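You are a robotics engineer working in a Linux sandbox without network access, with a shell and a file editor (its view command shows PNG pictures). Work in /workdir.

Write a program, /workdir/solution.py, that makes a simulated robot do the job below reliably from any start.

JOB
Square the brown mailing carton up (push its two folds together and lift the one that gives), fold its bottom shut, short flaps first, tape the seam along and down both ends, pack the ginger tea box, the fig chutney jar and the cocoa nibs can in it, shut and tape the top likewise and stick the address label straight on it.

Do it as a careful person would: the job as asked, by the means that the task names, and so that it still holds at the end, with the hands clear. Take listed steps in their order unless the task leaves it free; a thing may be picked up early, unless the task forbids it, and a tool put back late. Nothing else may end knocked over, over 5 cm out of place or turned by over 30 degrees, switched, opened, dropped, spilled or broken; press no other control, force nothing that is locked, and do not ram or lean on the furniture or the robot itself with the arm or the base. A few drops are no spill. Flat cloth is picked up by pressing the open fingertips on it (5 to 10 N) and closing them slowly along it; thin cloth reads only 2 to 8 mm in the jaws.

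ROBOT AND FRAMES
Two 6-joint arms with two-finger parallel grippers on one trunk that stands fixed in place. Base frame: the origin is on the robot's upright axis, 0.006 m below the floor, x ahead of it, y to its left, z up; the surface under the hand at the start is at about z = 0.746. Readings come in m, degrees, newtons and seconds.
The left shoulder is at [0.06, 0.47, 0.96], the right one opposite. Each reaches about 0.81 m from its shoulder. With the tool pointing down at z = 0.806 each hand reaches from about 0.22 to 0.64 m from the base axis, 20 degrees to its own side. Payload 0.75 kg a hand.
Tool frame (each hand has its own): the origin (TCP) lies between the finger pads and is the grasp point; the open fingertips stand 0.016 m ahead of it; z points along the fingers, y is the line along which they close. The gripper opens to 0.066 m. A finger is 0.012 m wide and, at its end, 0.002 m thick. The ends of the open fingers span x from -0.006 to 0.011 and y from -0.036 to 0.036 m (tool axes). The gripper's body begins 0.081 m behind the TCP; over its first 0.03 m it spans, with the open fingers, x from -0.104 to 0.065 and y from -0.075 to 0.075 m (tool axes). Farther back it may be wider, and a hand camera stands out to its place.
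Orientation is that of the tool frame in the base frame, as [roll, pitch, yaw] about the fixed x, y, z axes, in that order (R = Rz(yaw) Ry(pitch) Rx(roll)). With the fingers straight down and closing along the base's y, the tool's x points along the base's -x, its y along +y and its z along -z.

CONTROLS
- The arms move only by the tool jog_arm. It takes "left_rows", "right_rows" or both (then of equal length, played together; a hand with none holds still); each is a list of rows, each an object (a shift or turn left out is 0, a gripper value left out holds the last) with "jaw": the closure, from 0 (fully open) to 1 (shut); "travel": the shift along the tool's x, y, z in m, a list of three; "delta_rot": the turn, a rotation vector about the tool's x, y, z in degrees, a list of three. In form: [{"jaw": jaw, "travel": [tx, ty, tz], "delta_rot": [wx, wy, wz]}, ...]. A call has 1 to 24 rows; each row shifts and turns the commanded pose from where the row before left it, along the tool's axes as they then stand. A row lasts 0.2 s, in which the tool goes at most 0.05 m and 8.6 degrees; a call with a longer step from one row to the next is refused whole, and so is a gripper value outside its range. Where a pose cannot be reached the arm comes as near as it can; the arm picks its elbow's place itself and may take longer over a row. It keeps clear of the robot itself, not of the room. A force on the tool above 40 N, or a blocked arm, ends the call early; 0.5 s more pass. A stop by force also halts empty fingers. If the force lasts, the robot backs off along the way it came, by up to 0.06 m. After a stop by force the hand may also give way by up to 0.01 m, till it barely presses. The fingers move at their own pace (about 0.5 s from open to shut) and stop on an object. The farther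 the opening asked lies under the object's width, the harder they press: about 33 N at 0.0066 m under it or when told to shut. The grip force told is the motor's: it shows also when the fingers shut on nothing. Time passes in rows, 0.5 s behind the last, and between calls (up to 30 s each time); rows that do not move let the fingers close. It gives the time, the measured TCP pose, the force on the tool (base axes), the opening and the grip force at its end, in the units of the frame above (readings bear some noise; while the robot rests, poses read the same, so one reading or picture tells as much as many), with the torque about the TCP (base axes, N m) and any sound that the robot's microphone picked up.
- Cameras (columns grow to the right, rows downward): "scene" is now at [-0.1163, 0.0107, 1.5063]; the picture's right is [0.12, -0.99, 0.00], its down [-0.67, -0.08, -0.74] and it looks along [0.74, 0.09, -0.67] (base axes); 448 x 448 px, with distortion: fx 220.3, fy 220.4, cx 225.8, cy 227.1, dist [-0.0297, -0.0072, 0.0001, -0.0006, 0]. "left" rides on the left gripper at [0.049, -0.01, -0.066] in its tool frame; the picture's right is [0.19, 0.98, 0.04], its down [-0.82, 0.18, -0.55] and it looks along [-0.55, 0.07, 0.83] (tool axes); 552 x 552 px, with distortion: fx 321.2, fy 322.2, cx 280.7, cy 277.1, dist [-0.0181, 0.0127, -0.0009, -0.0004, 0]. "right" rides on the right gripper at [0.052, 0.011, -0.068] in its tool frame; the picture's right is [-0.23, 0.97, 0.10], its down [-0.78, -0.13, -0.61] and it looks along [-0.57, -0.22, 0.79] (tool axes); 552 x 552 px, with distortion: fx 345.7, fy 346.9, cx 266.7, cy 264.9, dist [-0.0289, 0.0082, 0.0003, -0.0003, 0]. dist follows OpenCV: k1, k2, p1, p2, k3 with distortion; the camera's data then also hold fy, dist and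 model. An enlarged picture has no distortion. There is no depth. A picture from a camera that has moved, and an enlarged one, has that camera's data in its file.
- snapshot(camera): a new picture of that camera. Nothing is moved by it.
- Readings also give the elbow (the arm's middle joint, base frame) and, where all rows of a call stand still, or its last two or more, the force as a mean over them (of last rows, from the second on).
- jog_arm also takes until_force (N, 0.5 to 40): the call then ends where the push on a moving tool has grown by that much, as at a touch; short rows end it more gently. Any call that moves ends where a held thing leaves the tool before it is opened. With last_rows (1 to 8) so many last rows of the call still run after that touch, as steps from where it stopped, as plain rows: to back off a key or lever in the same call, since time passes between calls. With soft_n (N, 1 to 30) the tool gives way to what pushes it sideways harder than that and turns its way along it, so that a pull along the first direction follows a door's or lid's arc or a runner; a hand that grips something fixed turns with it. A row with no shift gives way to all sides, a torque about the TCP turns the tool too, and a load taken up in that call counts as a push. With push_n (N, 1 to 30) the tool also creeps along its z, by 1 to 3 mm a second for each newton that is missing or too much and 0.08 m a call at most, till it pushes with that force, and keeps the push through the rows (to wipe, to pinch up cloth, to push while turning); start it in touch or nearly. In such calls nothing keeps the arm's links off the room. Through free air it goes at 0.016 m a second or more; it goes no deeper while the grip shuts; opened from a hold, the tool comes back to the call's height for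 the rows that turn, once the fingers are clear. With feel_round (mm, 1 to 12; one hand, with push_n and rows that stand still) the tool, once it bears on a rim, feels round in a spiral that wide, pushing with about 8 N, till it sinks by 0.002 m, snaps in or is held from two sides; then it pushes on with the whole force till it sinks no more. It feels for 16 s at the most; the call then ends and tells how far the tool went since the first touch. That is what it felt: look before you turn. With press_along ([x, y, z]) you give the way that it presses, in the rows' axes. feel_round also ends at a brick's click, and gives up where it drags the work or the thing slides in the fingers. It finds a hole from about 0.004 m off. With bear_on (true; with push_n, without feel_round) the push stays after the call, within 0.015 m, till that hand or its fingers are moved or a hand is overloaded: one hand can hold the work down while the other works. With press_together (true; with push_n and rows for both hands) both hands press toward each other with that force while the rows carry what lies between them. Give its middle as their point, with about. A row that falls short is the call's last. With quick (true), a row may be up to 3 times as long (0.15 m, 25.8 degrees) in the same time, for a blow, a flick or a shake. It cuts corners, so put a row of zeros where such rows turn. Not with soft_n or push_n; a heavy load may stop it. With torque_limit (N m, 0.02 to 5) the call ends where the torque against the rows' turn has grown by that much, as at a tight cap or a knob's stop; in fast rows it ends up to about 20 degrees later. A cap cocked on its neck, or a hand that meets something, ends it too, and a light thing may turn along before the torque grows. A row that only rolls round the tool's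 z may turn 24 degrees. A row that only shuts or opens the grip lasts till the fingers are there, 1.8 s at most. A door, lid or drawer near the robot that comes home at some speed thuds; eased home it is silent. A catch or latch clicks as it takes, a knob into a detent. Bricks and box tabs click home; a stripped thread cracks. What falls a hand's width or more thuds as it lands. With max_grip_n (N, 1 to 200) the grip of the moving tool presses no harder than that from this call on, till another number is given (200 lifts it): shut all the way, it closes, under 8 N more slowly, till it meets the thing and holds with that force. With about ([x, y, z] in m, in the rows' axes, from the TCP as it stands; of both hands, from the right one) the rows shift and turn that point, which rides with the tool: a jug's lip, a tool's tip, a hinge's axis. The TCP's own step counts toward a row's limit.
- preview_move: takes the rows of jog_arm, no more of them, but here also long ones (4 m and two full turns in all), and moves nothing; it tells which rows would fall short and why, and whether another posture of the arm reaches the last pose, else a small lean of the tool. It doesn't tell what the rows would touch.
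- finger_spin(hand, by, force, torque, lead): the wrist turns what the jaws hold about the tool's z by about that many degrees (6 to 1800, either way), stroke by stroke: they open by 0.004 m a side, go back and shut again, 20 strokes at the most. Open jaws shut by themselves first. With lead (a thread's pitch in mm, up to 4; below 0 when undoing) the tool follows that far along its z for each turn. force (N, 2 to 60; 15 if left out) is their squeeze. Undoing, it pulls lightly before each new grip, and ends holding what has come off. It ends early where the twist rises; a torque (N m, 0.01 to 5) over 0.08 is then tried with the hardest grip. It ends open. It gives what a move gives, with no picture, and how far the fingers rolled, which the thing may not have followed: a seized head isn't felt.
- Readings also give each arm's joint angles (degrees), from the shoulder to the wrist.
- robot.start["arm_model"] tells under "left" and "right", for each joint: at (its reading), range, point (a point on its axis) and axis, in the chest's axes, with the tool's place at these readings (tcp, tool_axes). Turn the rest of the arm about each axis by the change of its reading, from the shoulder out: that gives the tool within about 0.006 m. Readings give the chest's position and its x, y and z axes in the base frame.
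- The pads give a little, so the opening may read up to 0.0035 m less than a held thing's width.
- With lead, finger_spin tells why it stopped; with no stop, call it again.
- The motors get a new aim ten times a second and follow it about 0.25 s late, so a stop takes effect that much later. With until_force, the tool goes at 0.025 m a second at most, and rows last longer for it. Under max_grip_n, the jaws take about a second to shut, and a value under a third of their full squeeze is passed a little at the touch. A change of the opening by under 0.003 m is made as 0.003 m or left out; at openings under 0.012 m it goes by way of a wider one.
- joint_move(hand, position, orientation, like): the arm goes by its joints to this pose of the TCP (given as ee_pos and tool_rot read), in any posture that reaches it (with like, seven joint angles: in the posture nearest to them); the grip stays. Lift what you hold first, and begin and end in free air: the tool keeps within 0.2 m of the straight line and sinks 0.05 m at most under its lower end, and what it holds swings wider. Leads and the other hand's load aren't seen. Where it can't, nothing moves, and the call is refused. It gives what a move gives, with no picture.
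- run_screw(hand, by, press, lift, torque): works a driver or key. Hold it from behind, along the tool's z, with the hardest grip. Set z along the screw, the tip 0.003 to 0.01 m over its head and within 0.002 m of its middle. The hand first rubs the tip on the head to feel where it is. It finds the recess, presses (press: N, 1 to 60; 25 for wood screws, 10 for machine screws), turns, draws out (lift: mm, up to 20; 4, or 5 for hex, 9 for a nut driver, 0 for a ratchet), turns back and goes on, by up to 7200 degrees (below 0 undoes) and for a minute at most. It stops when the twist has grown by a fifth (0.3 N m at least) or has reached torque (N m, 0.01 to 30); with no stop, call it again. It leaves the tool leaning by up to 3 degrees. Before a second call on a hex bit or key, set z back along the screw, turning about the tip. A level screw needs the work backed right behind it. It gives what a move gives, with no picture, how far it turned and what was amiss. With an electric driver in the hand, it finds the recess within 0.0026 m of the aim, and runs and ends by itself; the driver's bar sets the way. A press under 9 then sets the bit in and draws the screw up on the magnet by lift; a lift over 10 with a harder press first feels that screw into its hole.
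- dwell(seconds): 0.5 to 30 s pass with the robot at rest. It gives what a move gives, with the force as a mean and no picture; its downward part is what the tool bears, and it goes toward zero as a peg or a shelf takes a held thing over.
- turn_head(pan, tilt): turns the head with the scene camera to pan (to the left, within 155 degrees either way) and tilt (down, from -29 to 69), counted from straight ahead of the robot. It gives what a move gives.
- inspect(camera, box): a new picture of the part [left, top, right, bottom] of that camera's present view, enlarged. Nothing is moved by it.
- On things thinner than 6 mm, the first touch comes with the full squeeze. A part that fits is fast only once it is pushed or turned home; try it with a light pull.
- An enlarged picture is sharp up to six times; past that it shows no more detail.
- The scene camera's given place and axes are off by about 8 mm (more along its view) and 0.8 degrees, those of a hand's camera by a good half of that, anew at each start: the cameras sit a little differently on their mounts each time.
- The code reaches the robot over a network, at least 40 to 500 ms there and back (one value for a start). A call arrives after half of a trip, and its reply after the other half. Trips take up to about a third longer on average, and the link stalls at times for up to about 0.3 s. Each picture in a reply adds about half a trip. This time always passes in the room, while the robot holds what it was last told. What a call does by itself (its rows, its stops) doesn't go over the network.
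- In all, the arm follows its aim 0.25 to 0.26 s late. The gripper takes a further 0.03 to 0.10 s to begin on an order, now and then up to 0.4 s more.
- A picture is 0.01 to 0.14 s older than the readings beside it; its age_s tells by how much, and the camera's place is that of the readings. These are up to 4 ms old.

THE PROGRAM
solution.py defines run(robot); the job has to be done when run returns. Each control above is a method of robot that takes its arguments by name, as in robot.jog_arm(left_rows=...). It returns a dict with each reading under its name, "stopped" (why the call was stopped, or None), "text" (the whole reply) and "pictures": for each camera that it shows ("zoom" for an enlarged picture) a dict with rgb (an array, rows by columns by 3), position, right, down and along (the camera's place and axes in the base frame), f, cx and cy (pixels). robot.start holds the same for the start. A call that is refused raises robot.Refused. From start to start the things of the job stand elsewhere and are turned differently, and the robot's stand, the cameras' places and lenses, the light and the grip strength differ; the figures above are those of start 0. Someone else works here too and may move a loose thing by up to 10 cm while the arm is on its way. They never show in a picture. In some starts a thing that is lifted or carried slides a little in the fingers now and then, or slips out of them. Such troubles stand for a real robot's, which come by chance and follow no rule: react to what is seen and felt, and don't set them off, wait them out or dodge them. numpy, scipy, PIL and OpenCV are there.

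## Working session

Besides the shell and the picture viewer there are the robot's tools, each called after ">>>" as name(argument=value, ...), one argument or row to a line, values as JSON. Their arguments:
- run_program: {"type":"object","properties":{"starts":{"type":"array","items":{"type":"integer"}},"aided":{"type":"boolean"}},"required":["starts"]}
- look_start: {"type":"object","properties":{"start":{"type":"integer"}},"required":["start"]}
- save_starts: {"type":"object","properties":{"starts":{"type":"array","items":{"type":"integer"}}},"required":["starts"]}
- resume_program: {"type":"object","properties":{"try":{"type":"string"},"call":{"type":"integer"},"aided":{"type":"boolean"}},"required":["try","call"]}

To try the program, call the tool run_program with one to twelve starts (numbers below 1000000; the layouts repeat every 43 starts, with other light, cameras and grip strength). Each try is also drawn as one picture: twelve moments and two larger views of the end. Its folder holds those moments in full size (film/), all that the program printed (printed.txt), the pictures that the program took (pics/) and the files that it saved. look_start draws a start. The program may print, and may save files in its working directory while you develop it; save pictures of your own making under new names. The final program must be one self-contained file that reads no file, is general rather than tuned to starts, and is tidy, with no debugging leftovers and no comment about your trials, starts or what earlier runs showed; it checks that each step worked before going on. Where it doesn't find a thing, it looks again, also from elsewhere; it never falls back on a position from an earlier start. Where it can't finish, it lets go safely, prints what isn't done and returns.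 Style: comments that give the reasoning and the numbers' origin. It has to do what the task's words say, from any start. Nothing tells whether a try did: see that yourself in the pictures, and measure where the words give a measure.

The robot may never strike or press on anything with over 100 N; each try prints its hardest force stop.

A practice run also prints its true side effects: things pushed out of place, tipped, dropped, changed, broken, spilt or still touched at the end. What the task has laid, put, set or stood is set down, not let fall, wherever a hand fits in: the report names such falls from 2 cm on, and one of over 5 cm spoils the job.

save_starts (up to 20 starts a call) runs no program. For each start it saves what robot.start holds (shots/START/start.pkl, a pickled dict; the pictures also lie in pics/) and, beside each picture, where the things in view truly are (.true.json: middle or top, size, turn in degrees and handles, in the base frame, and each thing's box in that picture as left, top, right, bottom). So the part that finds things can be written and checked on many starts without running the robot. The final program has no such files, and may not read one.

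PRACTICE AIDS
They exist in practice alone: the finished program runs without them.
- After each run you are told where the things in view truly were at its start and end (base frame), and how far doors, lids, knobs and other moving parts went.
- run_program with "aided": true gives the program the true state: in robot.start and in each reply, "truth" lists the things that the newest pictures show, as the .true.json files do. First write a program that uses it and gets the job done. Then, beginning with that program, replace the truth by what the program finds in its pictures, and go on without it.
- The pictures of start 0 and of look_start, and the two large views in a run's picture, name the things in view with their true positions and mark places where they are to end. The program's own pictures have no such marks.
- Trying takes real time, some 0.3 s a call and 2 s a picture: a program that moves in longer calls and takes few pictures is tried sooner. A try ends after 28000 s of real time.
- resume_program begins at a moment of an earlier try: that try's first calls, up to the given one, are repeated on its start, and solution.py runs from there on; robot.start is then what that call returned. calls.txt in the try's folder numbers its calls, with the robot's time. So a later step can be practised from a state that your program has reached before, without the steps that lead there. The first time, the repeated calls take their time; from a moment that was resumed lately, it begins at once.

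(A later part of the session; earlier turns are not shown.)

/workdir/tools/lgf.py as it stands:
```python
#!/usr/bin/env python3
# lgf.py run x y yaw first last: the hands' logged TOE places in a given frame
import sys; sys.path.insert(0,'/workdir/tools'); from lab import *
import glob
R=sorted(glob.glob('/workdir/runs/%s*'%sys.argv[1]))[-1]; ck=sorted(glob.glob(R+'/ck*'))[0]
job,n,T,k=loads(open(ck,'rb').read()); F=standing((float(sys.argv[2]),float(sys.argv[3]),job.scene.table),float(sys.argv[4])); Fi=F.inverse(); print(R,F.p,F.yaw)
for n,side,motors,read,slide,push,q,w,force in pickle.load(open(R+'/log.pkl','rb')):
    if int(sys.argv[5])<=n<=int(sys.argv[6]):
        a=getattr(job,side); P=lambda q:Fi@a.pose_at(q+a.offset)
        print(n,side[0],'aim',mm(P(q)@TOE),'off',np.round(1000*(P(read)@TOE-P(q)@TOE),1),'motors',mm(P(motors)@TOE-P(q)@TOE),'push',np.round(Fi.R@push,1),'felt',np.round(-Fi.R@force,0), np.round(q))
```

```bash
cd /workdir && ls runs | tail -12; for s in 92 93 94 95 96; do echo "#### $s"; awk '/== 1 /,/== 3 /' runs/092_start$s/log.txt | cut -c1-200 | head -60; done
```

```text
088_start0
089_start4
090_start1
091_start1
092_start86
092_start89
092_start92
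092_start93
092_start94
092_start95
092_start96
092_start97
#### 92
== 1 square the carton up n=65 t=160
  spot (0.365 -0.170 -68) 0.002 ['gin', 'coc', 'fig'] 4s
  spot (0.332 -0.238 -90) 0.013 ['gin', 'fig'] 0s
  69 look can(hand) q0.85 (0.423 0.043 -90) moved [ 6 -3] width=0.0536 height=0.062 err [ 8 -1] 0 [0.051, 0.051, 0.068]
  70 grip right off [ 1 -1  0] width 49.0
  79 look can(hand) q0.79 (0.459 -0.603 42) moved [-1 -3] width=0.0527 height=0.062 err [9 3] -0 [0.051, 0.051, 0.068]
  81 enter left 0.001 #4 [-56.  23. 100. -41.  47.  66.] ['pick', 'hover']
  83 look tea_box(hand) q0.97 (0.237 -0.014 -100) moved [-1 -4] length=0.0927 width=0.0471 height=0.0521 err [ 1 -3] 0 [0.089, 0.045, 0.058]
  84 grip left off [-2  1 -2] width 46.0
  91 look tea_box(hand) q0.95 (0.482 0.105 -127) moved [2 5] length=0.0872 width=0.0441 height=0.0594 err [2 4] 0 [0.089, 0.045, 0.058]
  96 look jar(hand) q0.90 (0.336 -0.038 -90) moved [1 0] width=0.0525 height=0.0664 err [2 1] 0 [0.052, 0.052, 0.066]
  97 grip right off [ 1 -3 -2] width 43.3
  105 look jar(hand) q0.84 (0.554 -0.167 32) moved [-6 -7] width=0.052 height=0.0677 err [1 1] 0 [0.052, 0.052, 0.066]
  107 look flat_carton q0.83 (0.376 -0.268 -116) moved [-1  0] 
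        true tilt 0 yaw -117.0 mid [ 0.34  -0.336  0.748] bbf=0 btf=0 bw=178 fbf=0 ftf=0 lbf=0 ltf=0 lw=2
  110 look flat_carton q0.25 (0.349 -0.238 -98) moved [17  0] 
        true tilt 0 yaw -109.0 mid [ 0.324 -0.313  0.748] bbf=0 btf=0 bw=178 fbf=0 ftf=0 lbf=0 ltf=0 lw=2
  111 look flat_carton q0.85 (0.350 -0.241 -108) moved [18 -3] 
        true tilt 0 yaw -109.0 mid [ 0.324 -0.313  0.748] bbf=0 btf=0 bw=178 fbf=0 ftf=0 lbf=0 ltf=0 lw=2
  112 look flat_carton q0.84 (0.350 -0.241 -108) moved [0 0] 
        true tilt 0 yaw -109.0 mid [ 0.324 -0.313  0.748] bbf=0 btf=0 bw=178 fbf=0 ftf=0 lbf=0 ltf=0 lw=2
  spot (0.335 -0.226 -90) 0.013 [] 0s
  114 look flat_carton q0.84 (0.350 -0.241 -108) moved [0 0] 
        true tilt 0 yaw -109.0 mid [ 0.324 -0.313  0.748] bbf=0 btf=0 bw=178 fbf=0 ftf=0 lbf=0 ltf=0 lw=2
  117 look flat_carton q0.31 (0.345 -0.229 -98) moved [10 -2] 
        true tilt 0 yaw -108.0 mid [ 0.324 -0.3    0.748] bbf=0 btf=0 bw=178 fbf=0 ftf=0 lbf=0 ltf=0 lw=2
  118 look flat_carton q0.83 (0.349 -0.228 -107) moved [14 -1] 
        true tilt 0 yaw -108.0 mid [ 0.324 -0.3    0.748] bbf=0 btf=0 bw=178 fbf=0 ftf=0 lbf=0 ltf=0 lw=2
  119 look flat_carton q0.83 (0.349 -0.227 -108) moved [0 1] 
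        true tilt 0 yaw -108.0 mid [ 0.324 -0.3    0.748] bbf=0 btf=0 bw=178 fbf=0 ftf=0 lbf=0 ltf=0 lw=2
  spot (0.334 -0.227 -90) 0.013 [] 0s
  121 look flat_carton q0.83 (0.349 -0.227 -108) moved [0 0] 
        true tilt 0 yaw -108.0 mid [ 0.324 -0.3    0.748] bbf=0 btf=0 bw=178 fbf=0 ftf=0 lbf=0 ltf=0 lw=2
  124 look flat_carton q0.30 (0.349 -0.234 -98) moved [15 -7] 
        true tilt 0 yaw -107.0 mid [ 0.322 -0.3    0.748] bbf=0 btf=0 bw=178 fbf=0 ftf=0 lbf=0 ltf=0 lw=2
  125 look flat_carton q0.83 (0.348 -0.228 -107) moved [13 -1] 
        true tilt 0 yaw -107.0 mid [ 0.322 -0.3    0.748] bbf=0 btf=0 bw=178 fbf=0 ftf=0 lbf=0 ltf=0 lw=2
  126 look flat_carton q0.82 (0.347 -0.228 -107) moved [-1  0] 
        true tilt 0 yaw -107.0 mid [ 0.322 -0.3    0.748] bbf=0 btf=0 bw=178 fbf=0 ftf=0 lbf=0 ltf=0 lw=2
  spot (0.332 -0.228 -90) 0.013 [] 0s
  126 enter left 0.001 #1 [-59.  59.  38. -20.  52.  36.] ['drag', 'enter_carton']
  130 look flat_carton q0.83 (0.347 -0.228 -107) moved [1 0] 
        true tilt 0 yaw -107.0 mid [ 0.322 -0.3    0.748] bbf=0 btf=0 bw=178 fbf=0 ftf=0 lbf=0 ltf=0 lw=2
  133 look flat_carton q0.84 (0.326 -0.227 -89) moved [-5  1] 
        true tilt 0 yaw -90.0 mid [ 0.324 -0.302  0.748] bbf=0 btf=0 bw=178 fbf=0 ftf=0 lbf=0 ltf=0 lw=2
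  spot (0.326 -0.227 -89) 0.013 [] 0s
  137 look flat_carton q0.88 (0.327 -0.227 -90) moved [0 0] 
        true tilt 0 yaw -90.0 mid [ 0.324 -0.302  0.748] bbf=0 btf=0 bw=178 fbf=0 ftf=0 lbf=0 ltf=0 lw=2
  146 look lying_carton q0.52 (0.327 -0.232 -89) moved [ 1 14] skew=98.4
        true tilt 0 yaw -89.0 mid [ 0.322 -0.308  0.748] bbf=0 btf=0 bw=178 fbf=0 ftf=0 lbf=0 ltf=0 lw=2
  147 look lying_carton q0.66 (0.214 -0.233 -87) moved [-113   12] skew=97.3
        true tilt 0 yaw -89.0 mid [ 0.322 -0.308  0.748] bbf=0 btf=0 bw=178 fbf=0 ftf=0 lbf=0 ltf=0 lw=2
  148 look lying_carton q0.68 (0.216 -0.234 -89) moved [ 2 -1] skew=98.4
        true tilt 0 yaw -89.0 mid [ 0.322 -0.308  0.748] bbf=0 btf=0 bw=178 fbf=0 ftf=0 lbf=0 ltf=0 lw=2
== 2 stand it up n=148 t=419
  148 enter left -0.030 #1 [-71.  27. 121.  10. -55.  65.] ['stand_up', 'roll']
TROUBLE n=148 stand_up roll enter: the left hand has no room or no reach for its way
Trying again, as the left hand has no room or no reach for its way.
  155 enter left -0.030 #1 [-71.  27. 121.  10. -55.  65.] ['stand_up', 'roll']
TROUBLE n=155 stand_up roll enter: the left hand has no room or no reach for its way
#### 93
== 1 square the carton up n=65 t=147
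  spot (0.350 -0.215 -76) 0.013 ['gin', 'coc', 'fig'] 4s
  spot (0.370 -0.197 -90) 0.013 ['gin', 'coc', 'fig'] 1s
  66 enter right 0.008 #5 [58. 47. 48.  1. 67. -2.] ['pick', 'hover']
  69 look can(hand) q0.94 (0.396 0.074 -90) moved [2 2] width=0.0535 height=0.0671 err [-1  4] 0 [0.05, 0.05, 0.07]
  70 grip right off [-2  0 -1] width 49.1
  78 look can(hand) q0.94 (0.500 -0.603 -17) moved [ 0 -3] width=0.0529 height=0.0683 err [0 3] -0 [0.05, 0.05, 0.07]
  82 look tea_box(hand) q0.92 (0.298 0.062 -125) moved [1 1] length=0.0787 width=0.0465 height=0.0564 err [-2  3] 1 [0.08, 0.046, 0.057]
  83 grip right off [ 2 -1 -1] width 45.0
  90 look tea_box(hand) q0.92 (0.559 -0.181 30) moved [-1 -1] length=0.0812 width=0.0476 height=0.0523 err [1 4] 0 [0.08, 0.046, 0.057]
  93 look jar(hand) q0.88 (0.394 -0.010 -90) moved [0 1] width=0.0518 height=0.0673 err [-3  2] 0 [0.052, 0.052, 0.066]
  94 grip right off [ 0 -1 -2] width 43.4
  96 enter right 0.009 #0 [32. 46. 52.  0. 50. -0.] ['bring', 'put_down']
  102 look jar(hand) q0.85 (0.639 -0.101 32) moved [-1 -1] width=0.0519 height=0.0674 err [-3  2] 0 [0.052, 0.052, 0.066]
  102 enter left 0.008 #1 [-60.  56.  44. -14.  47.  26.] ['drag', 'enter_carton']
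  106 look flat_carton q0.86 (0.355 -0.226 -99) moved [0 0] 
        true tilt 0 yaw -100.0 mid [ 0.344 -0.302  0.753] bbf=0 btf=0 bw=178 fbf=0 ftf=0 lbf=0 ltf=0 lw=2
  109 look flat_carton q0.89 (0.370 -0.195 -90) moved [0 1] 
        true tilt 0 yaw -90.0 mid [ 0.372 -0.273  0.753] bbf=0 btf=0 bw=178 fbf=0 ftf=0 lbf=0 ltf=0 lw=2
  spot (0.370 -0.195 -90) 0.013 [] 0s
  110 enter right 0.012 #0 [ -27.   22.  121. -137.  -70.   36.] ['make_room', 'enter_carton']
  113 look flat_carton q0.91 (0.370 -0.196 -90) moved [0 0] 
        true tilt 0 yaw -90.0 mid [ 0.372 -0.273  0.753] bbf=0 btf=0 bw=178 fbf=0 ftf=0 lbf=0 ltf=0 lw=2
  122 look lying_carton q0.47 (0.366 -0.203 -89) moved [-4 12] skew=95.6
        true tilt 0 yaw -89.0 mid [ 0.37  -0.281  0.753] bbf=0 btf=0 bw=178 fbf=0 ftf=0 lbf=0 ltf=0 lw=2
  123 look lying_carton q0.58 (0.247 -0.210 -88) moved [-123    5] skew=96.6
        true tilt 0 yaw -89.0 mid [ 0.37  -0.281  0.753] bbf=0 btf=0 bw=178 fbf=0 ftf=0 lbf=0 ltf=0 lw=2
  124 look lying_carton q0.60 (0.248 -0.211 -87) moved [ 2 -2] skew=97.4
        true tilt 0 yaw -89.0 mid [ 0.37  -0.281  0.753] bbf=0 btf=0 bw=178 fbf=0 ftf=0 lbf=0 ltf=0 lw=2
  125 look flat_carton q0.90 (0.367 -0.204 -89) moved [-3 -8] skew=2.09
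        true tilt 0 yaw -89.0 mid [ 0.37  -0.281  0.753] bbf=0 btf=0 bw=178 fbf=0 ftf=0 lbf=0 ltf=0 lw=2
TROUBLE n=125 square_up expect: the carton has stayed as it was
Trying again, as the carton has stayed as it was.
  spot (0.367 -0.204 -83) 0.013 [] 0s
  135 look flat_carton q0.88 (0.367 -0.204 -89) moved [0 0] skew=2.47
        true tilt 0 yaw -89.0 mid [ 0.37  -0.281  0.753] bbf=0 btf=0 bw=178 fbf=0 ftf=0 lbf=0 ltf=0 lw=2
  138 look flat_carton q0.89 (0.366 -0.202 -83) moved [0 2] skew=2.27
        true tilt 0 yaw -83.0 mid [ 0.378 -0.278  0.753] bbf=0 btf=0 bw=178 fbf=0 ftf=0 lbf=0 ltf=0 lw=2
  spot (0.366 -0.202 -83) 0.013 [] 0s
  139 enter right 0.010 #0 [ -24.   27.  110. -140.  -75.   37.] ['make_room', 'enter_carton']
  142 look flat_carton q0.91 (0.367 -0.201 -83) moved [0 0] skew=2.63
        true tilt 0 yaw -83.0 mid [ 0.378 -0.278  0.753] bbf=0 btf=0 bw=178 fbf=0 ftf=0 lbf=0 ltf=0 lw=2
  151 look lying_carton q0.83 (0.367 -0.222 -83) moved [-2 -1] skew=89.5
        true tilt 0 yaw -83.0 mid [ 0.368 -0.226  0.825] bbf=0 btf=0 bw=90 fbf=0 ftf=0 lbf=-0 ltf=-0 lw=90 rbf=0 rtf=-0 rw=90
== 2 stand it up n=151 t=413
  160 look standing_carton q0.84 (0.345 -0.214 -75) moved [-5  1] skew=90.2 left=-0.48 right=-1.97 near=4.01 far=-3.83
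        true tilt 90 yaw -75.0 mid [ 0.35  -0.217  0.873] bbf=0 btf=0 bw=92 fbf=0 lbf=-0 ltf=-0 lw=88 rbf=0 rtf=-0 rw=88
== 3 fold the bottom shut n=160 t=443
#### 94
== 1 square the carton up n=65 t=144
  spot (0.350 -0.215 -76) 0.013 ['gin', 'fig'] 3s
  spot (0.358 -0.194 -90) 0.013 ['gin', 'fig'] 1s
  68 look tea_box(hand) q0.97 (0.348 0.045 -102) moved [-4  1] length=0.0887 width=0.0453 height=0.0598 err [5 2] 1 [0.091, 0.046, 0.058]
  69 grip left off [-2  0  0] width 44.8
  78 look tea_box(hand) q0.98 (0.338 0.219 68) moved [-2 -1] length=0.0845 width=0.0429 height=0.0683 err [ 2 -2] -0 [0.091, 0.046, 0.058]
  82 look jar(hand) q0.91 (0.434 -0.023 -90) moved [ 0 -1] width=0.0521 height=0.068 err [5 0] 0 [0.052, 0.052, 0.066]
  83 grip right off [ 3 -3 -2] width 43.1
  91 look jar(hand) q0.89 (0.595 -0.598 -13) moved [-5  2] width=0.0508 height=0.068 err [8 3] -0 [0.052, 0.052, 0.066]
  93 look flat_carton q0.87 (0.432 -0.284 -87) moved [0 0] 
        true tilt 0 yaw -87.0 mid [ 0.43  -0.36   0.746] bbf=0 btf=0 bw=178 fbf=0 ftf=0 lbf=0 ltf=0 lw=2 rbf=-0
  96 look flat_carton q0.90 (0.372 -0.213 -85) moved [ 14 -19] 
        true tilt 0 yaw -86.0 mid [ 0.372 -0.288  0.746] bbf=0 btf=0 bw=178 fbf=0 ftf=0 lbf=0 ltf=0 lw=2 rbf=-0
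  spot (0.357 -0.198 -90) 0.013 [] 0s
  99 look flat_carton q0.88 (0.372 -0.213 -85) moved [0 0] 
        true tilt 0 yaw -86.0 mid [ 0.372 -0.288  0.746] bbf=0 btf=0 bw=178 fbf=0 ftf=0 lbf=0 ltf=0 lw=2
  102 look flat_carton q0.86 (0.358 -0.199 -88) moved [1 0] 
        true tilt 0 yaw -88.0 mid [ 0.354 -0.274  0.746] bbf=0 btf=0 bw=178 fbf=0 ftf=0 lbf=0 ltf=0 lw=2
  spot (0.358 -0.199 -90) 0.013 [] 0s
  105 look flat_carton q0.86 (0.358 -0.199 -88) moved [0 0] 
        true tilt 0 yaw -88.0 mid [ 0.354 -0.274  0.746] bbf=0 btf=0 bw=178 fbf=0 ftf=0 lbf=0 ltf=0 lw=2
  108 look flat_carton q0.86 (0.358 -0.198 -88) moved [0 1] 
        true tilt 0 yaw -89.0 mid [ 0.354 -0.273  0.746] bbf=0 btf=0 bw=178 fbf=0 ftf=0 lbf=0 ltf=0 lw=2
  spot (0.358 -0.198 -90) 0.013 [] 0s
  111 look flat_carton q0.85 (0.358 -0.198 -88) moved [0 0] 
        true tilt 0 yaw -89.0 mid [ 0.354 -0.273  0.746] bbf=0 btf=0 bw=178 fbf=0 ftf=0 lbf=0 ltf=0 lw=2
  114 look flat_carton q0.86 (0.358 -0.198 -89) moved [ 0 -1] 
        true tilt 0 yaw -89.0 mid [ 0.353 -0.273  0.746] bbf=0 btf=0 bw=178 fbf=0 ftf=0 lbf=0 ltf=0 lw=2
  spot (0.358 -0.198 -89) 0.013 [] 0s
  115 enter right 0.011 #0 [ -27.   21.  121. -137.  -70.   35.] ['make_room', 'enter_carton']
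   TXT 116 right hand out of reach, approached as far as the arm can: row 13 (row 13: the arm can't take that pose from this posture; short by 0.006 m and 7.0 degrees)
  119 look flat_carton q0.88 (0.358 -0.197 -89) moved [0 1] 
        true tilt 0 yaw -89.0 mid [ 0.353 -0.273  0.746] bbf=0 btf=0 bw=178 fbf=0 ftf=0 lbf=0 ltf=0 lw=2
  128 look lying_carton q0.51 (0.355 -0.209 -87) moved [-4  8] skew=97.4
        true tilt 0 yaw -88.0 mid [ 0.353 -0.283  0.746] bbf=0 btf=0 bw=178 fbf=0 ftf=0 lbf=0 ltf=0 lw=2
  129 look lying_carton q0.62 (0.241 -0.210 -87) moved [-117    7] skew=95
        true tilt 0 yaw -88.0 mid [ 0.353 -0.283  0.746] bbf=0 btf=0 bw=178 fbf=0 ftf=0 lbf=0 ltf=0 lw=2
  130 look lying_carton q0.65 (0.244 -0.216 -87) moved [ 3 -6] skew=97.6
        true tilt 0 yaw -88.0 mid [ 0.353 -0.283  0.746] bbf=0 btf=0 bw=178 fbf=0 ftf=0 lbf=0 ltf=0 lw=2
  131 look flat_carton q0.90 (0.357 -0.207 -88) moved [-1 -9] skew=2.59
        true tilt 0 yaw -88.0 mid [ 0.353 -0.283  0.746] bbf=0 btf=0 bw=178 fbf=0 ftf=0 lbf=0 ltf=0 lw=2
TROUBLE n=131 square_up expect: the carton has stayed as it was
Trying again, as the carton has stayed as it was.
  spot (0.357 -0.192 -90) 0.013 [] 0s
  141 look flat_carton q0.88 (0.357 -0.207 -88) moved [0 0] skew=2.67
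        true tilt 0 yaw -88.0 mid [ 0.353 -0.283  0.746] bbf=0 btf=0 bw=178 fbf=0 ftf=0 lbf=0 ltf=0 lw=2
  144 look flat_carton q0.88 (0.358 -0.195 -90) moved [ 1 -3] skew=2.61
        true tilt 0 yaw -90.0 mid [ 0.353 -0.271  0.746] bbf=0 btf=0 bw=178 fbf=0 ftf=0 lbf=0 ltf=0 lw=2
  spot (0.358 -0.195 -90) 0.013 [] 0s
  148 look flat_carton q0.89 (0.358 -0.195 -90) moved [0 0] skew=2.64
        true tilt 0 yaw -90.0 mid [ 0.353 -0.271  0.746] bbf=0 btf=0 bw=178 fbf=0 ftf=0 lbf=0 ltf=0 lw=2
   TXT 150 stopped in row 11 (left hand): the force on the tool passed its limit at 40 N (the readings are from after the stop); the commanded pose is now the measured one
TROUBLE n=150 square_up both trace _logged_play play: a move was stopped: stopped in row 11 (left hand): the force on the tool passed its limit at 40 N (the readings are from after the stop); the comm
Trying again, as a move was stopped: stopped in row 11 (left hand): the force on the tool passed its limit at 40 N (the readings are from after the stop); the commanded pose is now the measured one.
  spot (0.358 -0.195 -90) 0.013 [] 0s
  159 look flat_carton q0.89 (0.358 -0.200 -89) moved [ 0 -5] skew=2.66
        true tilt 0 yaw -89.0 mid [ 0.354 -0.276  0.746] bbf=0 btf=0 bw=178 fbf=0 ftf=0 lbf=0 ltf=0 lw=2
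   TXT 161 stopped in row 13 (left hand): the force on the tool passed its limit at 43 N (the readings are from after the stop); the commanded pose is now the measured one
TROUBLE n=161 square_up both trace _logged_play play: a move was stopped: stopped in row 13 (left hand): the force on the tool passed its limit at 43 N (the readings are from after the stop); the comm
Trying again, as a move was stopped: stopped in row 13 (left hand): the force on the tool passed its limit at 43 N (the readings are from after the stop); the commanded pose is now the measured one.
#### 95
== 1 square the carton up n=65 t=139
  spot (0.350 -0.215 -76) 0.014 ['gin', 'coc', 'fig'] 3s
  spot (0.406 -0.185 -90) 0.013 ['gin', 'fig'] 1s
  68 look can(hand) q0.90 (0.356 0.163 -90) moved [ 0 -1] width=0.0587 height=0.0675 err [2 3] 0 [0.055, 0.055, 0.072]
  69 grip left off [-1 -1  1] width 65.9
TROUBLE n=71 square_up make_room clear bring pick grip: the jaws did not close on the cocoa nibs can
Trying again, as the jaws did not close on the cocoa nibs can.
  spot (0.406 -0.185 -90) 0.013 ['gin', 'fig'] 1s
  80 look can(hand) q0.03 (0.370 0.174 -90) moved [14 11] width=0.062 height=0.0806 err [-45 -28] 0 [0.055, 0.055, 0.072]
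  81 look can q0.73 (0.417 0.206 -90) moved [61 43] width=0.055 height=0.0636 err [2 4] 0 [0.055, 0.055, 0.072]
  82 look can q0.73 (0.417 0.206 -90) moved [0 0] width=0.0551 height=0.0624 err [2 4] 0 [0.055, 0.055, 0.072]
  84 look can(hand) q0.88 (0.418 0.205 -90) moved [ 1 -1] width=0.0587 height=0.0679 err [3 3] 0 [0.055, 0.055, 0.072]
  85 grip left off [ 0 -1  0] width 54.0
  92 look can(hand) q0.87 (0.238 0.221 -164) moved [-2  1] width=0.0592 height=0.0671 err [1 4] 0 [0.055, 0.055, 0.072]
  95 look jar(hand) q0.91 (0.348 0.075 -90) moved [1 2] width=0.0524 height=0.0678 err [2 5] -0 [0.052, 0.052, 0.066]
  96 grip left off [-1  0 -3] width 43.2
  104 look jar(hand) q0.89 (0.340 0.221 68) moved [0 1] width=0.0535 height=0.065 err [2 3] -0 [0.052, 0.052, 0.066]
  108 look tea_box(hand) q0.97 (0.268 0.033 -65) moved [-4  1] length=0.0875 width=0.0452 height=0.0629 err [2 5] 0 [0.088, 0.045, 0.063]
  109 grip left off [ 0  0 -2] width 43.7
  117 look tea_box(hand) q0.95 (0.461 0.281 62) moved [1 1] length=0.0861 width=0.0443 height=0.0653 err [2 2] 0 [0.088, 0.045, 0.063]
  119 look flat_carton q0.87 (0.480 -0.200 -89) moved [-1  0] 
        true tilt 0 yaw -89.0 mid [ 0.48  -0.278  0.754] bbf=0 btf=0 bw=178 fbf=0 ftf=0 lbf=0 ltf=0 lw=2 rbf=-0
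  122 look flat_carton q0.55 (0.402 -0.189 -82) moved [-4 -4] 
        true tilt 0 yaw -77.0 mid [ 0.418 -0.264  0.754] bbf=0 btf=0 bw=178 fbf=0 ftf=0 lbf=0 ltf=0 lw=2 rbf=-0
  123 look flat_carton q0.91 (0.403 -0.188 -77) moved [-2 -3] 
        true tilt 0 yaw -77.0 mid [ 0.418 -0.264  0.754] bbf=0 btf=0 bw=178 fbf=0 ftf=0 lbf=0 ltf=0 lw=2
  124 look flat_carton q0.90 (0.403 -0.188 -77) moved [-1  0] 
        true tilt 0 yaw -77.0 mid [ 0.418 -0.264  0.754] bbf=0 btf=0 bw=178 fbf=0 ftf=0 lbf=0 ltf=0 lw=2
  spot (0.403 -0.188 -90) 0.013 [] 0s
  127 look flat_carton q0.86 (0.403 -0.188 -77) moved [1 0] 
        true tilt 0 yaw -77.0 mid [ 0.418 -0.264  0.754] bbf=0 btf=0 bw=178 fbf=0 ftf=0 lbf=0 ltf=0 lw=2
  130 look flat_carton q0.86 (0.405 -0.187 -85) moved [3 1] 
        true tilt 0 yaw -85.0 mid [ 0.41  -0.264  0.754] bbf=0 btf=0 bw=178 fbf=0 ftf=0 lbf=0 ltf=0 lw=2
  spot (0.405 -0.187 -90) 0.013 [] 0s
  133 look flat_carton q0.87 (0.405 -0.187 -85) moved [0 0] 
        true tilt 0 yaw -85.0 mid [ 0.41  -0.264  0.754] bbf=0 btf=0 bw=178 fbf=0 ftf=0 lbf=0 ltf=0 lw=2
  136 look flat_carton q0.86 (0.406 -0.184 -87) moved [1 3] 
        true tilt 0 yaw -87.0 mid [ 0.409 -0.262  0.754] bbf=0 btf=0 bw=178 fbf=0 ftf=0 lbf=0 ltf=0 lw=2
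  spot (0.391 -0.184 -90) 0.013 [] 0s
  139 look flat_carton q0.86 (0.406 -0.184 -87) moved [0 0] 
        true tilt 0 yaw -87.0 mid [ 0.409 -0.262  0.754] bbf=0 btf=0 bw=178 fbf=0 ftf=0 lbf=0 ltf=0 lw=2
  142 look flat_carton q0.86 (0.391 -0.185 -89) moved [ 0 -1] 
        true tilt 0 yaw -89.0 mid [ 0.39  -0.263  0.754] bbf=0 btf=0 bw=178 fbf=0 ftf=0 lbf=0 ltf=0 lw=2
  spot (0.391 -0.185 -89) 0.013 [] 0s
  146 look flat_carton q0.87 (0.391 -0.185 -89) moved [0 0] 
        true tilt 0 yaw -89.0 mid [ 0.39  -0.263  0.754] bbf=0 btf=0 bw=178 fbf=0 ftf=0 lbf=0 ltf=0 lw=2
   TXT 149 stopped in row 10 (left hand): the force on the tool passed its limit at 40 N (the readings are from after the stop); the commanded pose is now the measured one
TROUBLE n=149 square_up both trace _logged_play play: a move was stopped: stopped in row 10 (left hand): the force on the tool passed its limit at 40 N (the readings are from after the stop); the comm
Trying again, as a move was stopped: stopped in row 10 (left hand): the force on the tool passed its limit at 40 N (the readings are from after the stop); the commanded pose is now the measured one.
  spot (0.391 -0.185 -89) 0.013 [] 0s
  159 look flat_carton q0.87 (0.392 -0.190 -88) moved [ 1 -5] 
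        true tilt 0 yaw -88.0 mid [ 0.392 -0.268  0.754] bbf=0 btf=0 bw=178 fbf=0 ftf=-0 lbf=0 ltf=0 lw=2
   TXT 162 stopped in row 2 (left hand): the force on the tool passed its limit at 40 N (the readings are from after the stop); the commanded pose is now the measured one
TROUBLE n=162 square_up both trace _logged_play play: a move was stopped: stopped in row 2 (left hand): the force on the tool passed its limit at 40 N (the readings are from after the stop); the comma
Trying again, as a move was stopped: stopped in row 2 (left hand): the force on the tool passed its limit at 40 N (the readings are from after the stop); the commanded pose is now the measured one.
  spot (0.391 -0.185 -89) 0.013 [] 0s
  171 look flat_carton q0.87 (0.393 -0.189 -88) moved [ 2 -4] 
        true tilt 0 yaw -88.0 mid [ 0.394 -0.267  0.754] bbf=0 btf=0 bw=178 fbf=0 ftf=-0 lbf=0 ltf=0 lw=2
   TXT 173 stopped in row 12 (left hand): the force on the tool passed its limit at 40 N (the readings are from after the stop); the commanded pose is now the measured one
TROUBLE n=173 square_up both trace _logged_play play: a move was stopped: stopped in row 12 (left hand): the force on the tool passed its limit at 40 N (the readings are from after the stop); the comm
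#### 96
== 1 square the carton up n=65 t=144
  spot (0.350 -0.215 -76) 0.013 ['gin', 'fig'] 5s
  spot (0.386 -0.141 -76) 0.013 ['gin', 'coc', 'fig'] 1s
  68 look can(hand) q0.90 (0.404 0.092 -90) moved [-1  0] width=0.0555 height=0.0659 err [5 1] 0 [0.056, 0.056, 0.072]
  69 grip left off [-1  1  0] width 55.0
  76 look can(hand) q0.94 (0.380 0.183 64) moved [0 3] width=0.0559 height=0.0658 err [5 1] -0 [0.056, 0.056, 0.072]
  80 look jar(hand) q0.94 (0.377 0.014 -90) moved [ 0 -1] width=0.0528 height=0.0652 err [5 0] 0 [0.052, 0.052, 0.066]
  81 grip right off [ 1 -1 -1] width 43.2
  89 look jar(hand) q0.94 (0.577 -0.542 -8) moved [-3 -2] width=0.0533 height=0.0651 err [7 0] -0 [0.052, 0.052, 0.066]
  92 look tea_box(hand) q0.97 (0.289 -0.029 -121) moved [ 0 -1] length=0.0834 width=0.0433 height=0.052 err [ 5 -1] 0 [0.081, 0.042, 0.059]
  93 grip left off [-1  1  1] width 41.2
  102 look tea_box(hand) q0.95 (0.279 0.242 73) moved [-1  2] length=0.0827 width=0.0426 height=0.055 err [5 2] 0 [0.081, 0.042, 0.059]
  104 look flat_carton q0.87 (0.460 -0.215 -102) moved [0 0] 
        true tilt 0 yaw -102.0 mid [ 0.44  -0.289  0.755] bbf=0 btf=0 bw=178 fbf=0 ftf=0 lbf=0 ltf=0 lw=2 rbf=-0
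  107 look flat_carton q0.64 (0.391 -0.136 -84) moved [5 4] 
        true tilt 0 yaw -86.0 mid [ 0.396 -0.214  0.755] bbf=0 btf=0 bw=178 fbf=0 ftf=0 lbf=0 ltf=0 lw=2 rbf=-0
  108 look flat_carton q0.86 (0.395 -0.139 -86) moved [10  1] 
        true tilt 0 yaw -86.0 mid [ 0.396 -0.214  0.755] bbf=0 btf=0 bw=178 fbf=0 ftf=0 lbf=0 ltf=0 lw=2
  109 look flat_carton q0.87 (0.394 -0.139 -86) moved [-1  0] 
        true tilt 0 yaw -86.0 mid [ 0.396 -0.214  0.755] bbf=0 btf=0 bw=178 fbf=0 ftf=0 lbf=0 ltf=0 lw=2
  spot (0.379 -0.139 -76) 0.013 [] 0s
  113 look flat_carton q0.84 (0.395 -0.139 -86) moved [0 0] 
        true tilt 0 yaw -86.0 mid [ 0.396 -0.214  0.755] bbf=0 btf=0 bw=178 fbf=0 ftf=0 lbf=0 ltf=0 lw=2
  116 look flat_carton q0.86 (0.377 -0.139 -76) moved [-2  0] 
        true tilt 0 yaw -76.0 mid [ 0.39  -0.212  0.755] bbf=0 btf=0 bw=178 fbf=0 ftf=0 lbf=0 ltf=0 lw=2
  spot (0.377 -0.139 -76) 0.013 [] 0s
  120 look flat_carton q0.86 (0.377 -0.139 -76) moved [0 0] 
        true tilt 0 yaw -76.0 mid [ 0.39  -0.212  0.755] bbf=0 btf=0 bw=178 fbf=0 ftf=0 lbf=0 ltf=0 lw=2
  130 look lying_carton q0.53 (0.377 -0.146 -76) moved [-4 11] skew=100
        true tilt 0 yaw -76.0 mid [ 0.391 -0.218  0.755] bbf=0 btf=0 bw=178 fbf=0 ftf=-0 lbf=0 ltf=0 lw=2
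  131 look lying_carton q0.56 (0.316 -0.161 -78) moved [-66  -3] skew=99.2
        true tilt 0 yaw -76.0 mid [ 0.391 -0.218  0.755] bbf=0 btf=0 bw=178 fbf=0 ftf=-0 lbf=0 ltf=0 lw=2
  132 look lying_carton q0.59 (0.310 -0.163 -76) moved [-6 -2] skew=100
        true tilt 0 yaw -76.0 mid [ 0.391 -0.218  0.755] bbf=0 btf=0 bw=178 fbf=0 ftf=-0 lbf=0 ltf=0 lw=2
  133 look flat_carton q0.88 (0.377 -0.145 -76) moved [ 0 -6] skew=2.64
        true tilt 0 yaw -76.0 mid [ 0.391 -0.218  0.755] bbf=0 btf=0 bw=178 fbf=0 ftf=-0 lbf=0 ltf=0 lw=2
TROUBLE n=133 square_up expect: the carton has stayed as it was
Trying again, as the carton has stayed as it was.
  spot (0.377 -0.145 -76) 0.013 [] 0s
  143 look flat_carton q0.88 (0.377 -0.145 -76) moved [0 0] skew=3.11
        true tilt 0 yaw -76.0 mid [ 0.391 -0.218  0.755] bbf=0 btf=0 bw=178 fbf=0 ftf=-0 lbf=0 ltf=0 lw=2
  153 look lying_carton q0.81 (0.380 -0.164 -77) moved [-2 -1] skew=89.6
        true tilt 0 yaw -77.0 mid [ 0.375 -0.168  0.827] bbf=0 btf=0 bw=91 fbf=0 ftf=0 lbf=0 ltf=0 lw=89 rbf=0 rtf=-0 rw=89
== 2 stand it up n=153 t=414
  161 look standing_carton q0.85 (0.345 -0.214 -76) moved [-5  1] skew=89.5 left=-0.322 right=-3.47 near=4.74 far=-4.77
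        true tilt 90 yaw -76.0 mid [ 0.343 -0.216  0.875] bbf=0 btf=0 bw=92 fbf=0 lbf=0 ltf=0 lw=88 rbf=0 rtf=-0 rw=88
== 3 fold the bottom shut n=161 t=436
```

```bash
cd /workdir && export OMP_NUM_THREADS=1; f(){ python3 tools/lgf.py "$@" | cut -c1-150; }; f 092_start92 .327 -.227 -90 138 141; f 092_start93 .370 -.196 -90 114 117;  f 092_start93 .367 -.201 -83 143 146; f 092_start94 .358 -.197 -89 120 123; f 092_start95 .391 -.185 -89 147 149; f 092_start96 .377 -.139 -76 121 124; f 092_start96 .377 -.145 -76 144 147; grep -h "table" runs/092_start9[2-6]/log.txt | head
```

```text
/workdir/runs/092_start92 [ 0.327  -0.227   0.7399] -90.0
138 l aim [-119   -2    5] off [-2.9 -0.4 -0.4] motors [4 1 4] push [ 0.  0. -2.] felt [14.  7. -9.] [-61.  56.  61. -20.  41.  39.]
138 r aim [268   2   9] off [ 1.7  1.7 -0.2] motors [ 3  5 -1] push [ 0.  0. -2.] felt [  4.   8. -10.] [ -35.   34.  124. -134.  -60.   22.]
139 l aim [-107   -2    5] off [-3.6  2.1 -0.6] motors [  8 -13  -9] push [ 12.    0.1 -14. ] felt [ 23.   3. -19.] [-62.  59.  56. -19.  44.  37.]
139 r aim [264   2   9] off [-5.8 -2.6  0.6] motors [-13  -5   5] push [-12.   -0.1  -6.4] felt [-10.   1.  -0.] [ -35.   34.  125. -134.  -59.   21.]
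141 l aim [-107   -2   10] off [-2.  -1.7 -0.1] motors [-2 -1 -4] push [ 1.2  0.  -3.2] felt [ 2.  2. -9.] [ -57.   54.   81. -100.   25.  118.]
141 r aim [ 82   0 150] off [ 2.3 -0.3 -1. ] motors [-2  4  1] push [ 0.9  0.  -4. ] felt [-4.  9. -1.] [  16.   -5.  130. -152.  -51.   92.]
/workdir/runs/092_start93 [ 0.37  -0.196  0.745] -90.0
114 l aim [-119    0    5] off [-3.2  0.8  0.6] motors [4 2 4] push [ 0.  0. -2.] felt [12.  8. -8.] [-55.  55.  61. -23.  43.  47.]
114 r aim [268   1   9] off [ 1.4  1.9 -0.1] motors [ 2  5 -1] push [ 0.  0. -2.] felt [  2.  11. -16.] [ -27.   35.  120. -131.  -60.   25.]
115 l aim [-107    0    5] off [-0.5  1.   0.3] motors [ 10 -14  -9] push [ 12.   0. -14.] felt [  9.  -5. -18.] [-56.  58.  57. -22.  45.  45.]
115 r aim [264   1   9] off [-3.4 -0.   0.7] motors [-14  -6   4] push [-12.   -0.   -6.4] felt [-12.  -3.  -3.] [ -26.   35.  120. -131.  -60.   25.]
117 l aim [-107    0   10] off [-1.4  0.1  0.5] motors [-2 -1 -4] push [ 1.2  0.  -3.2] felt [-1.  1. -9.] [-50.  54.  80. -93.  30. 116.]
117 r aim [ 81   0 150] off [ 2.  -0.6 -3.4] motors [0 3 0] push [ 0.9  0.  -4. ] felt [-5.  8.  0.] [  20.    3.  118. -155.  -53.   95.]
/workdir/runs/092_start93 [ 0.367 -0.201  0.745] -83.0
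143 l aim [-118   -1    5] off [-1.7  0.7 -0.3] motors [4 2 4] push [ 0.  0. -2.] felt [ 16.   6. -10.] [-58.  53.  65. -19.  38.  35.]
143 r aim [269   0   9] off [ 0.2  0.8 -0.2] motors [ 2  6 -1] push [ 0.  0. -2.] felt [  4.  10. -12.] [ -24.   39.  109. -137.  -66.   29.]
144 l aim [-106   -1    5] off [ 2.1 -0.3  0.3] motors [  9 -14 -11] push [ 16.   0. -18.] felt [ 13.  -4. -25.] [-59.  56.  61. -18.  41.  33.]
144 r aim [265   0   9] off [-1.6 -3.9  0.1] motors [-20  -5   7] push [-16.   -0.   -7.9] felt [-23.  -5.  -0.] [ -24.   39.  110. -136.  -66.   29.]
146 l aim [-106   -1   10] off [-1.7  1.6  0.7] motors [-2  0 -4] push [ 1.2  0.  -3.2] felt [ 2. -0. -7.] [ -55.   51.   85. -108.   22.  125.]
146 r aim [ 83   0 150] off [5.  0.5 3.1] motors [-1  4  1] push [ 0.9  0.  -4. ] felt [ -9.  11. -13.] [  18.    5.  116. -155.  -57.   87.]
/workdir/runs/092_start94 [ 0.358  -0.197   0.7402] -89.0
120 l aim [-117    0    5] off [-1.5  1.1  0.7] motors [4 1 4] push [ 0.  0. -2.] felt [ 12.   5. -11.] [-59.  55.  64. -17.  41.  45.]
120 r aim [270   1   9] off [ 0.7  1.1 -2.2] motors [ 2  5 -1] push [ 0.  0. -2.] felt [ 2.  7. -6.] [ -28.   35.  120. -129.  -57.   26.]
121 l aim [-105    0    5] off [-0.   1.8  1.2] motors [  9 -13  -8] push [ 12.   0. -14.] felt [ 26.   5. -22.] [-60.  57.  59. -16.  43.  43.]
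121 r aim [266   1   9] off [-2.6 -4.1 -2.2] motors [-14  -5   4] push [-12.   -0.   -6.4] felt [-21.  -7.   4.] [ -28.   35.  121. -128.  -57.   26.]
123 l aim [-105    0   10] off [-0.2  0.2  0.8] motors [-2 -1 -4] push [ 1.2  0.  -3.2] felt [  3.   1. -10.] [-55.  54.  82. -93.  28. 121.]
123 r aim [ 83   0 150] off [ 3.6 -1.7 -4.6] motors [0 4 0] push [ 0.9  0.  -4. ] felt [-4.  9. -0.] [  19.    3.  121. -152.  -49.   96.]
/workdir/runs/092_start95 [ 0.391  -0.185   0.7461] -89.0
147 l aim [-118    0    5] off [-1.2  1.6  1.3] motors [5 1 4] push [ 0.  0. -2.] felt [ 16.   7. -14.] [-52.  56.  60. -24.  47.  46.]
147 r aim [269   1   9] off [ 1.7 -0.   0.3] motors [ 2  5 -1] push [ 0.  0. -2.] felt [ 3.  8. -9.] [ -23.   36.  116. -133.  -62.   32.]
148 l aim [-106    0    5] off [0.6 2.5 1.9] motors [ 10 -15 -10] push [ 12.   0. -14.] felt [ 19.   2. -20.] [-53.  58.  55. -23.  49.  44.]
148 r aim [265   1   9] off [-0.6 -1.7  0.5] motors [-15  -6   4] push [-12.   -0.   -6.4] felt [-13.  -2.  -2.] [ -22.   36.  117. -132.  -61.   32.]
149 l aim [-106    2    7] off [0. 0. 0.] motors [0 0 0] push [0. 0. 0.] felt [-7. -6. -4.] [-53.  58.  54. -23.  50.  44.]
149 r aim [263  -3  39] off [0. 0. 0.] motors [0 0 0] push [0. 0. 0.] felt [-0.  5. -4.] [ -22.   31.  118. -134.  -64.   35.]
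/workdir/runs/092_start96 [ 0.377  -0.139   0.7479] -76.0
121 l aim [-118    1    5] off [-2.9  0.5  0.8] motors [4 1 3] push [ 0.  0. -2.] felt [11.  4. -7.] [-56.  43.  85. -18.  30.  35.]
121 r aim [269  -1   9] off [ 3.  -0.  -0.4] motors [1 6 0] push [ 0.  0. -2.] felt [ 2. 11. -9.] [ -11.   42.  101. -135.  -67.   32.]
122 l aim [-106    1    5] off [0.8 1.2 0.8] motors [ 7 -6 -5] push [ 12.   -0.1 -14. ] felt [ 26.   4. -17.] [-57.  45.  82. -17.  31.  34.]
122 r aim [265  -1   9] off [-0.6 -0.9 -0. ] motors [-17  -2   7] push [-12.    0.1  -6.4] felt [-15.  -4.   2.] [ -11.   41.  102. -134.  -67.   32.]
/workdir/runs/092_start96 [ 0.377  -0.145   0.7479] -76.0
144 l aim [-118    1    5] off [-2.2 -1.4 -0.1] motors [ 4 -1  3] push [ 0.  0. -2.] felt [ 12.   3. -10.] [-57.  44.  84. -17.  30.  34.]
144 r aim [269  -1   9] off [ 0.8 -0.   0.2] motors [1 6 0] push [ 0.  0. -2.] felt [  2.  13. -11.] [ -12.   42.  101.   45.   70. -148.]
145 l aim [-106    0    5] off [1.5 1.6 0.6] motors [ 9 -8 -7] push [ 16.   -0.1 -18. ] felt [ 20.  -2. -23.] [-57.  46.  80. -16.  32.  32.]
145 r aim [265  -1   9] off [-0.1 -1.8  0.5] motors [-23  -4   8] push [-16.    0.1  -7.9] felt [-23.  -7.   1.] [ -12.   42.  101.   45.   70. -148.]
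```

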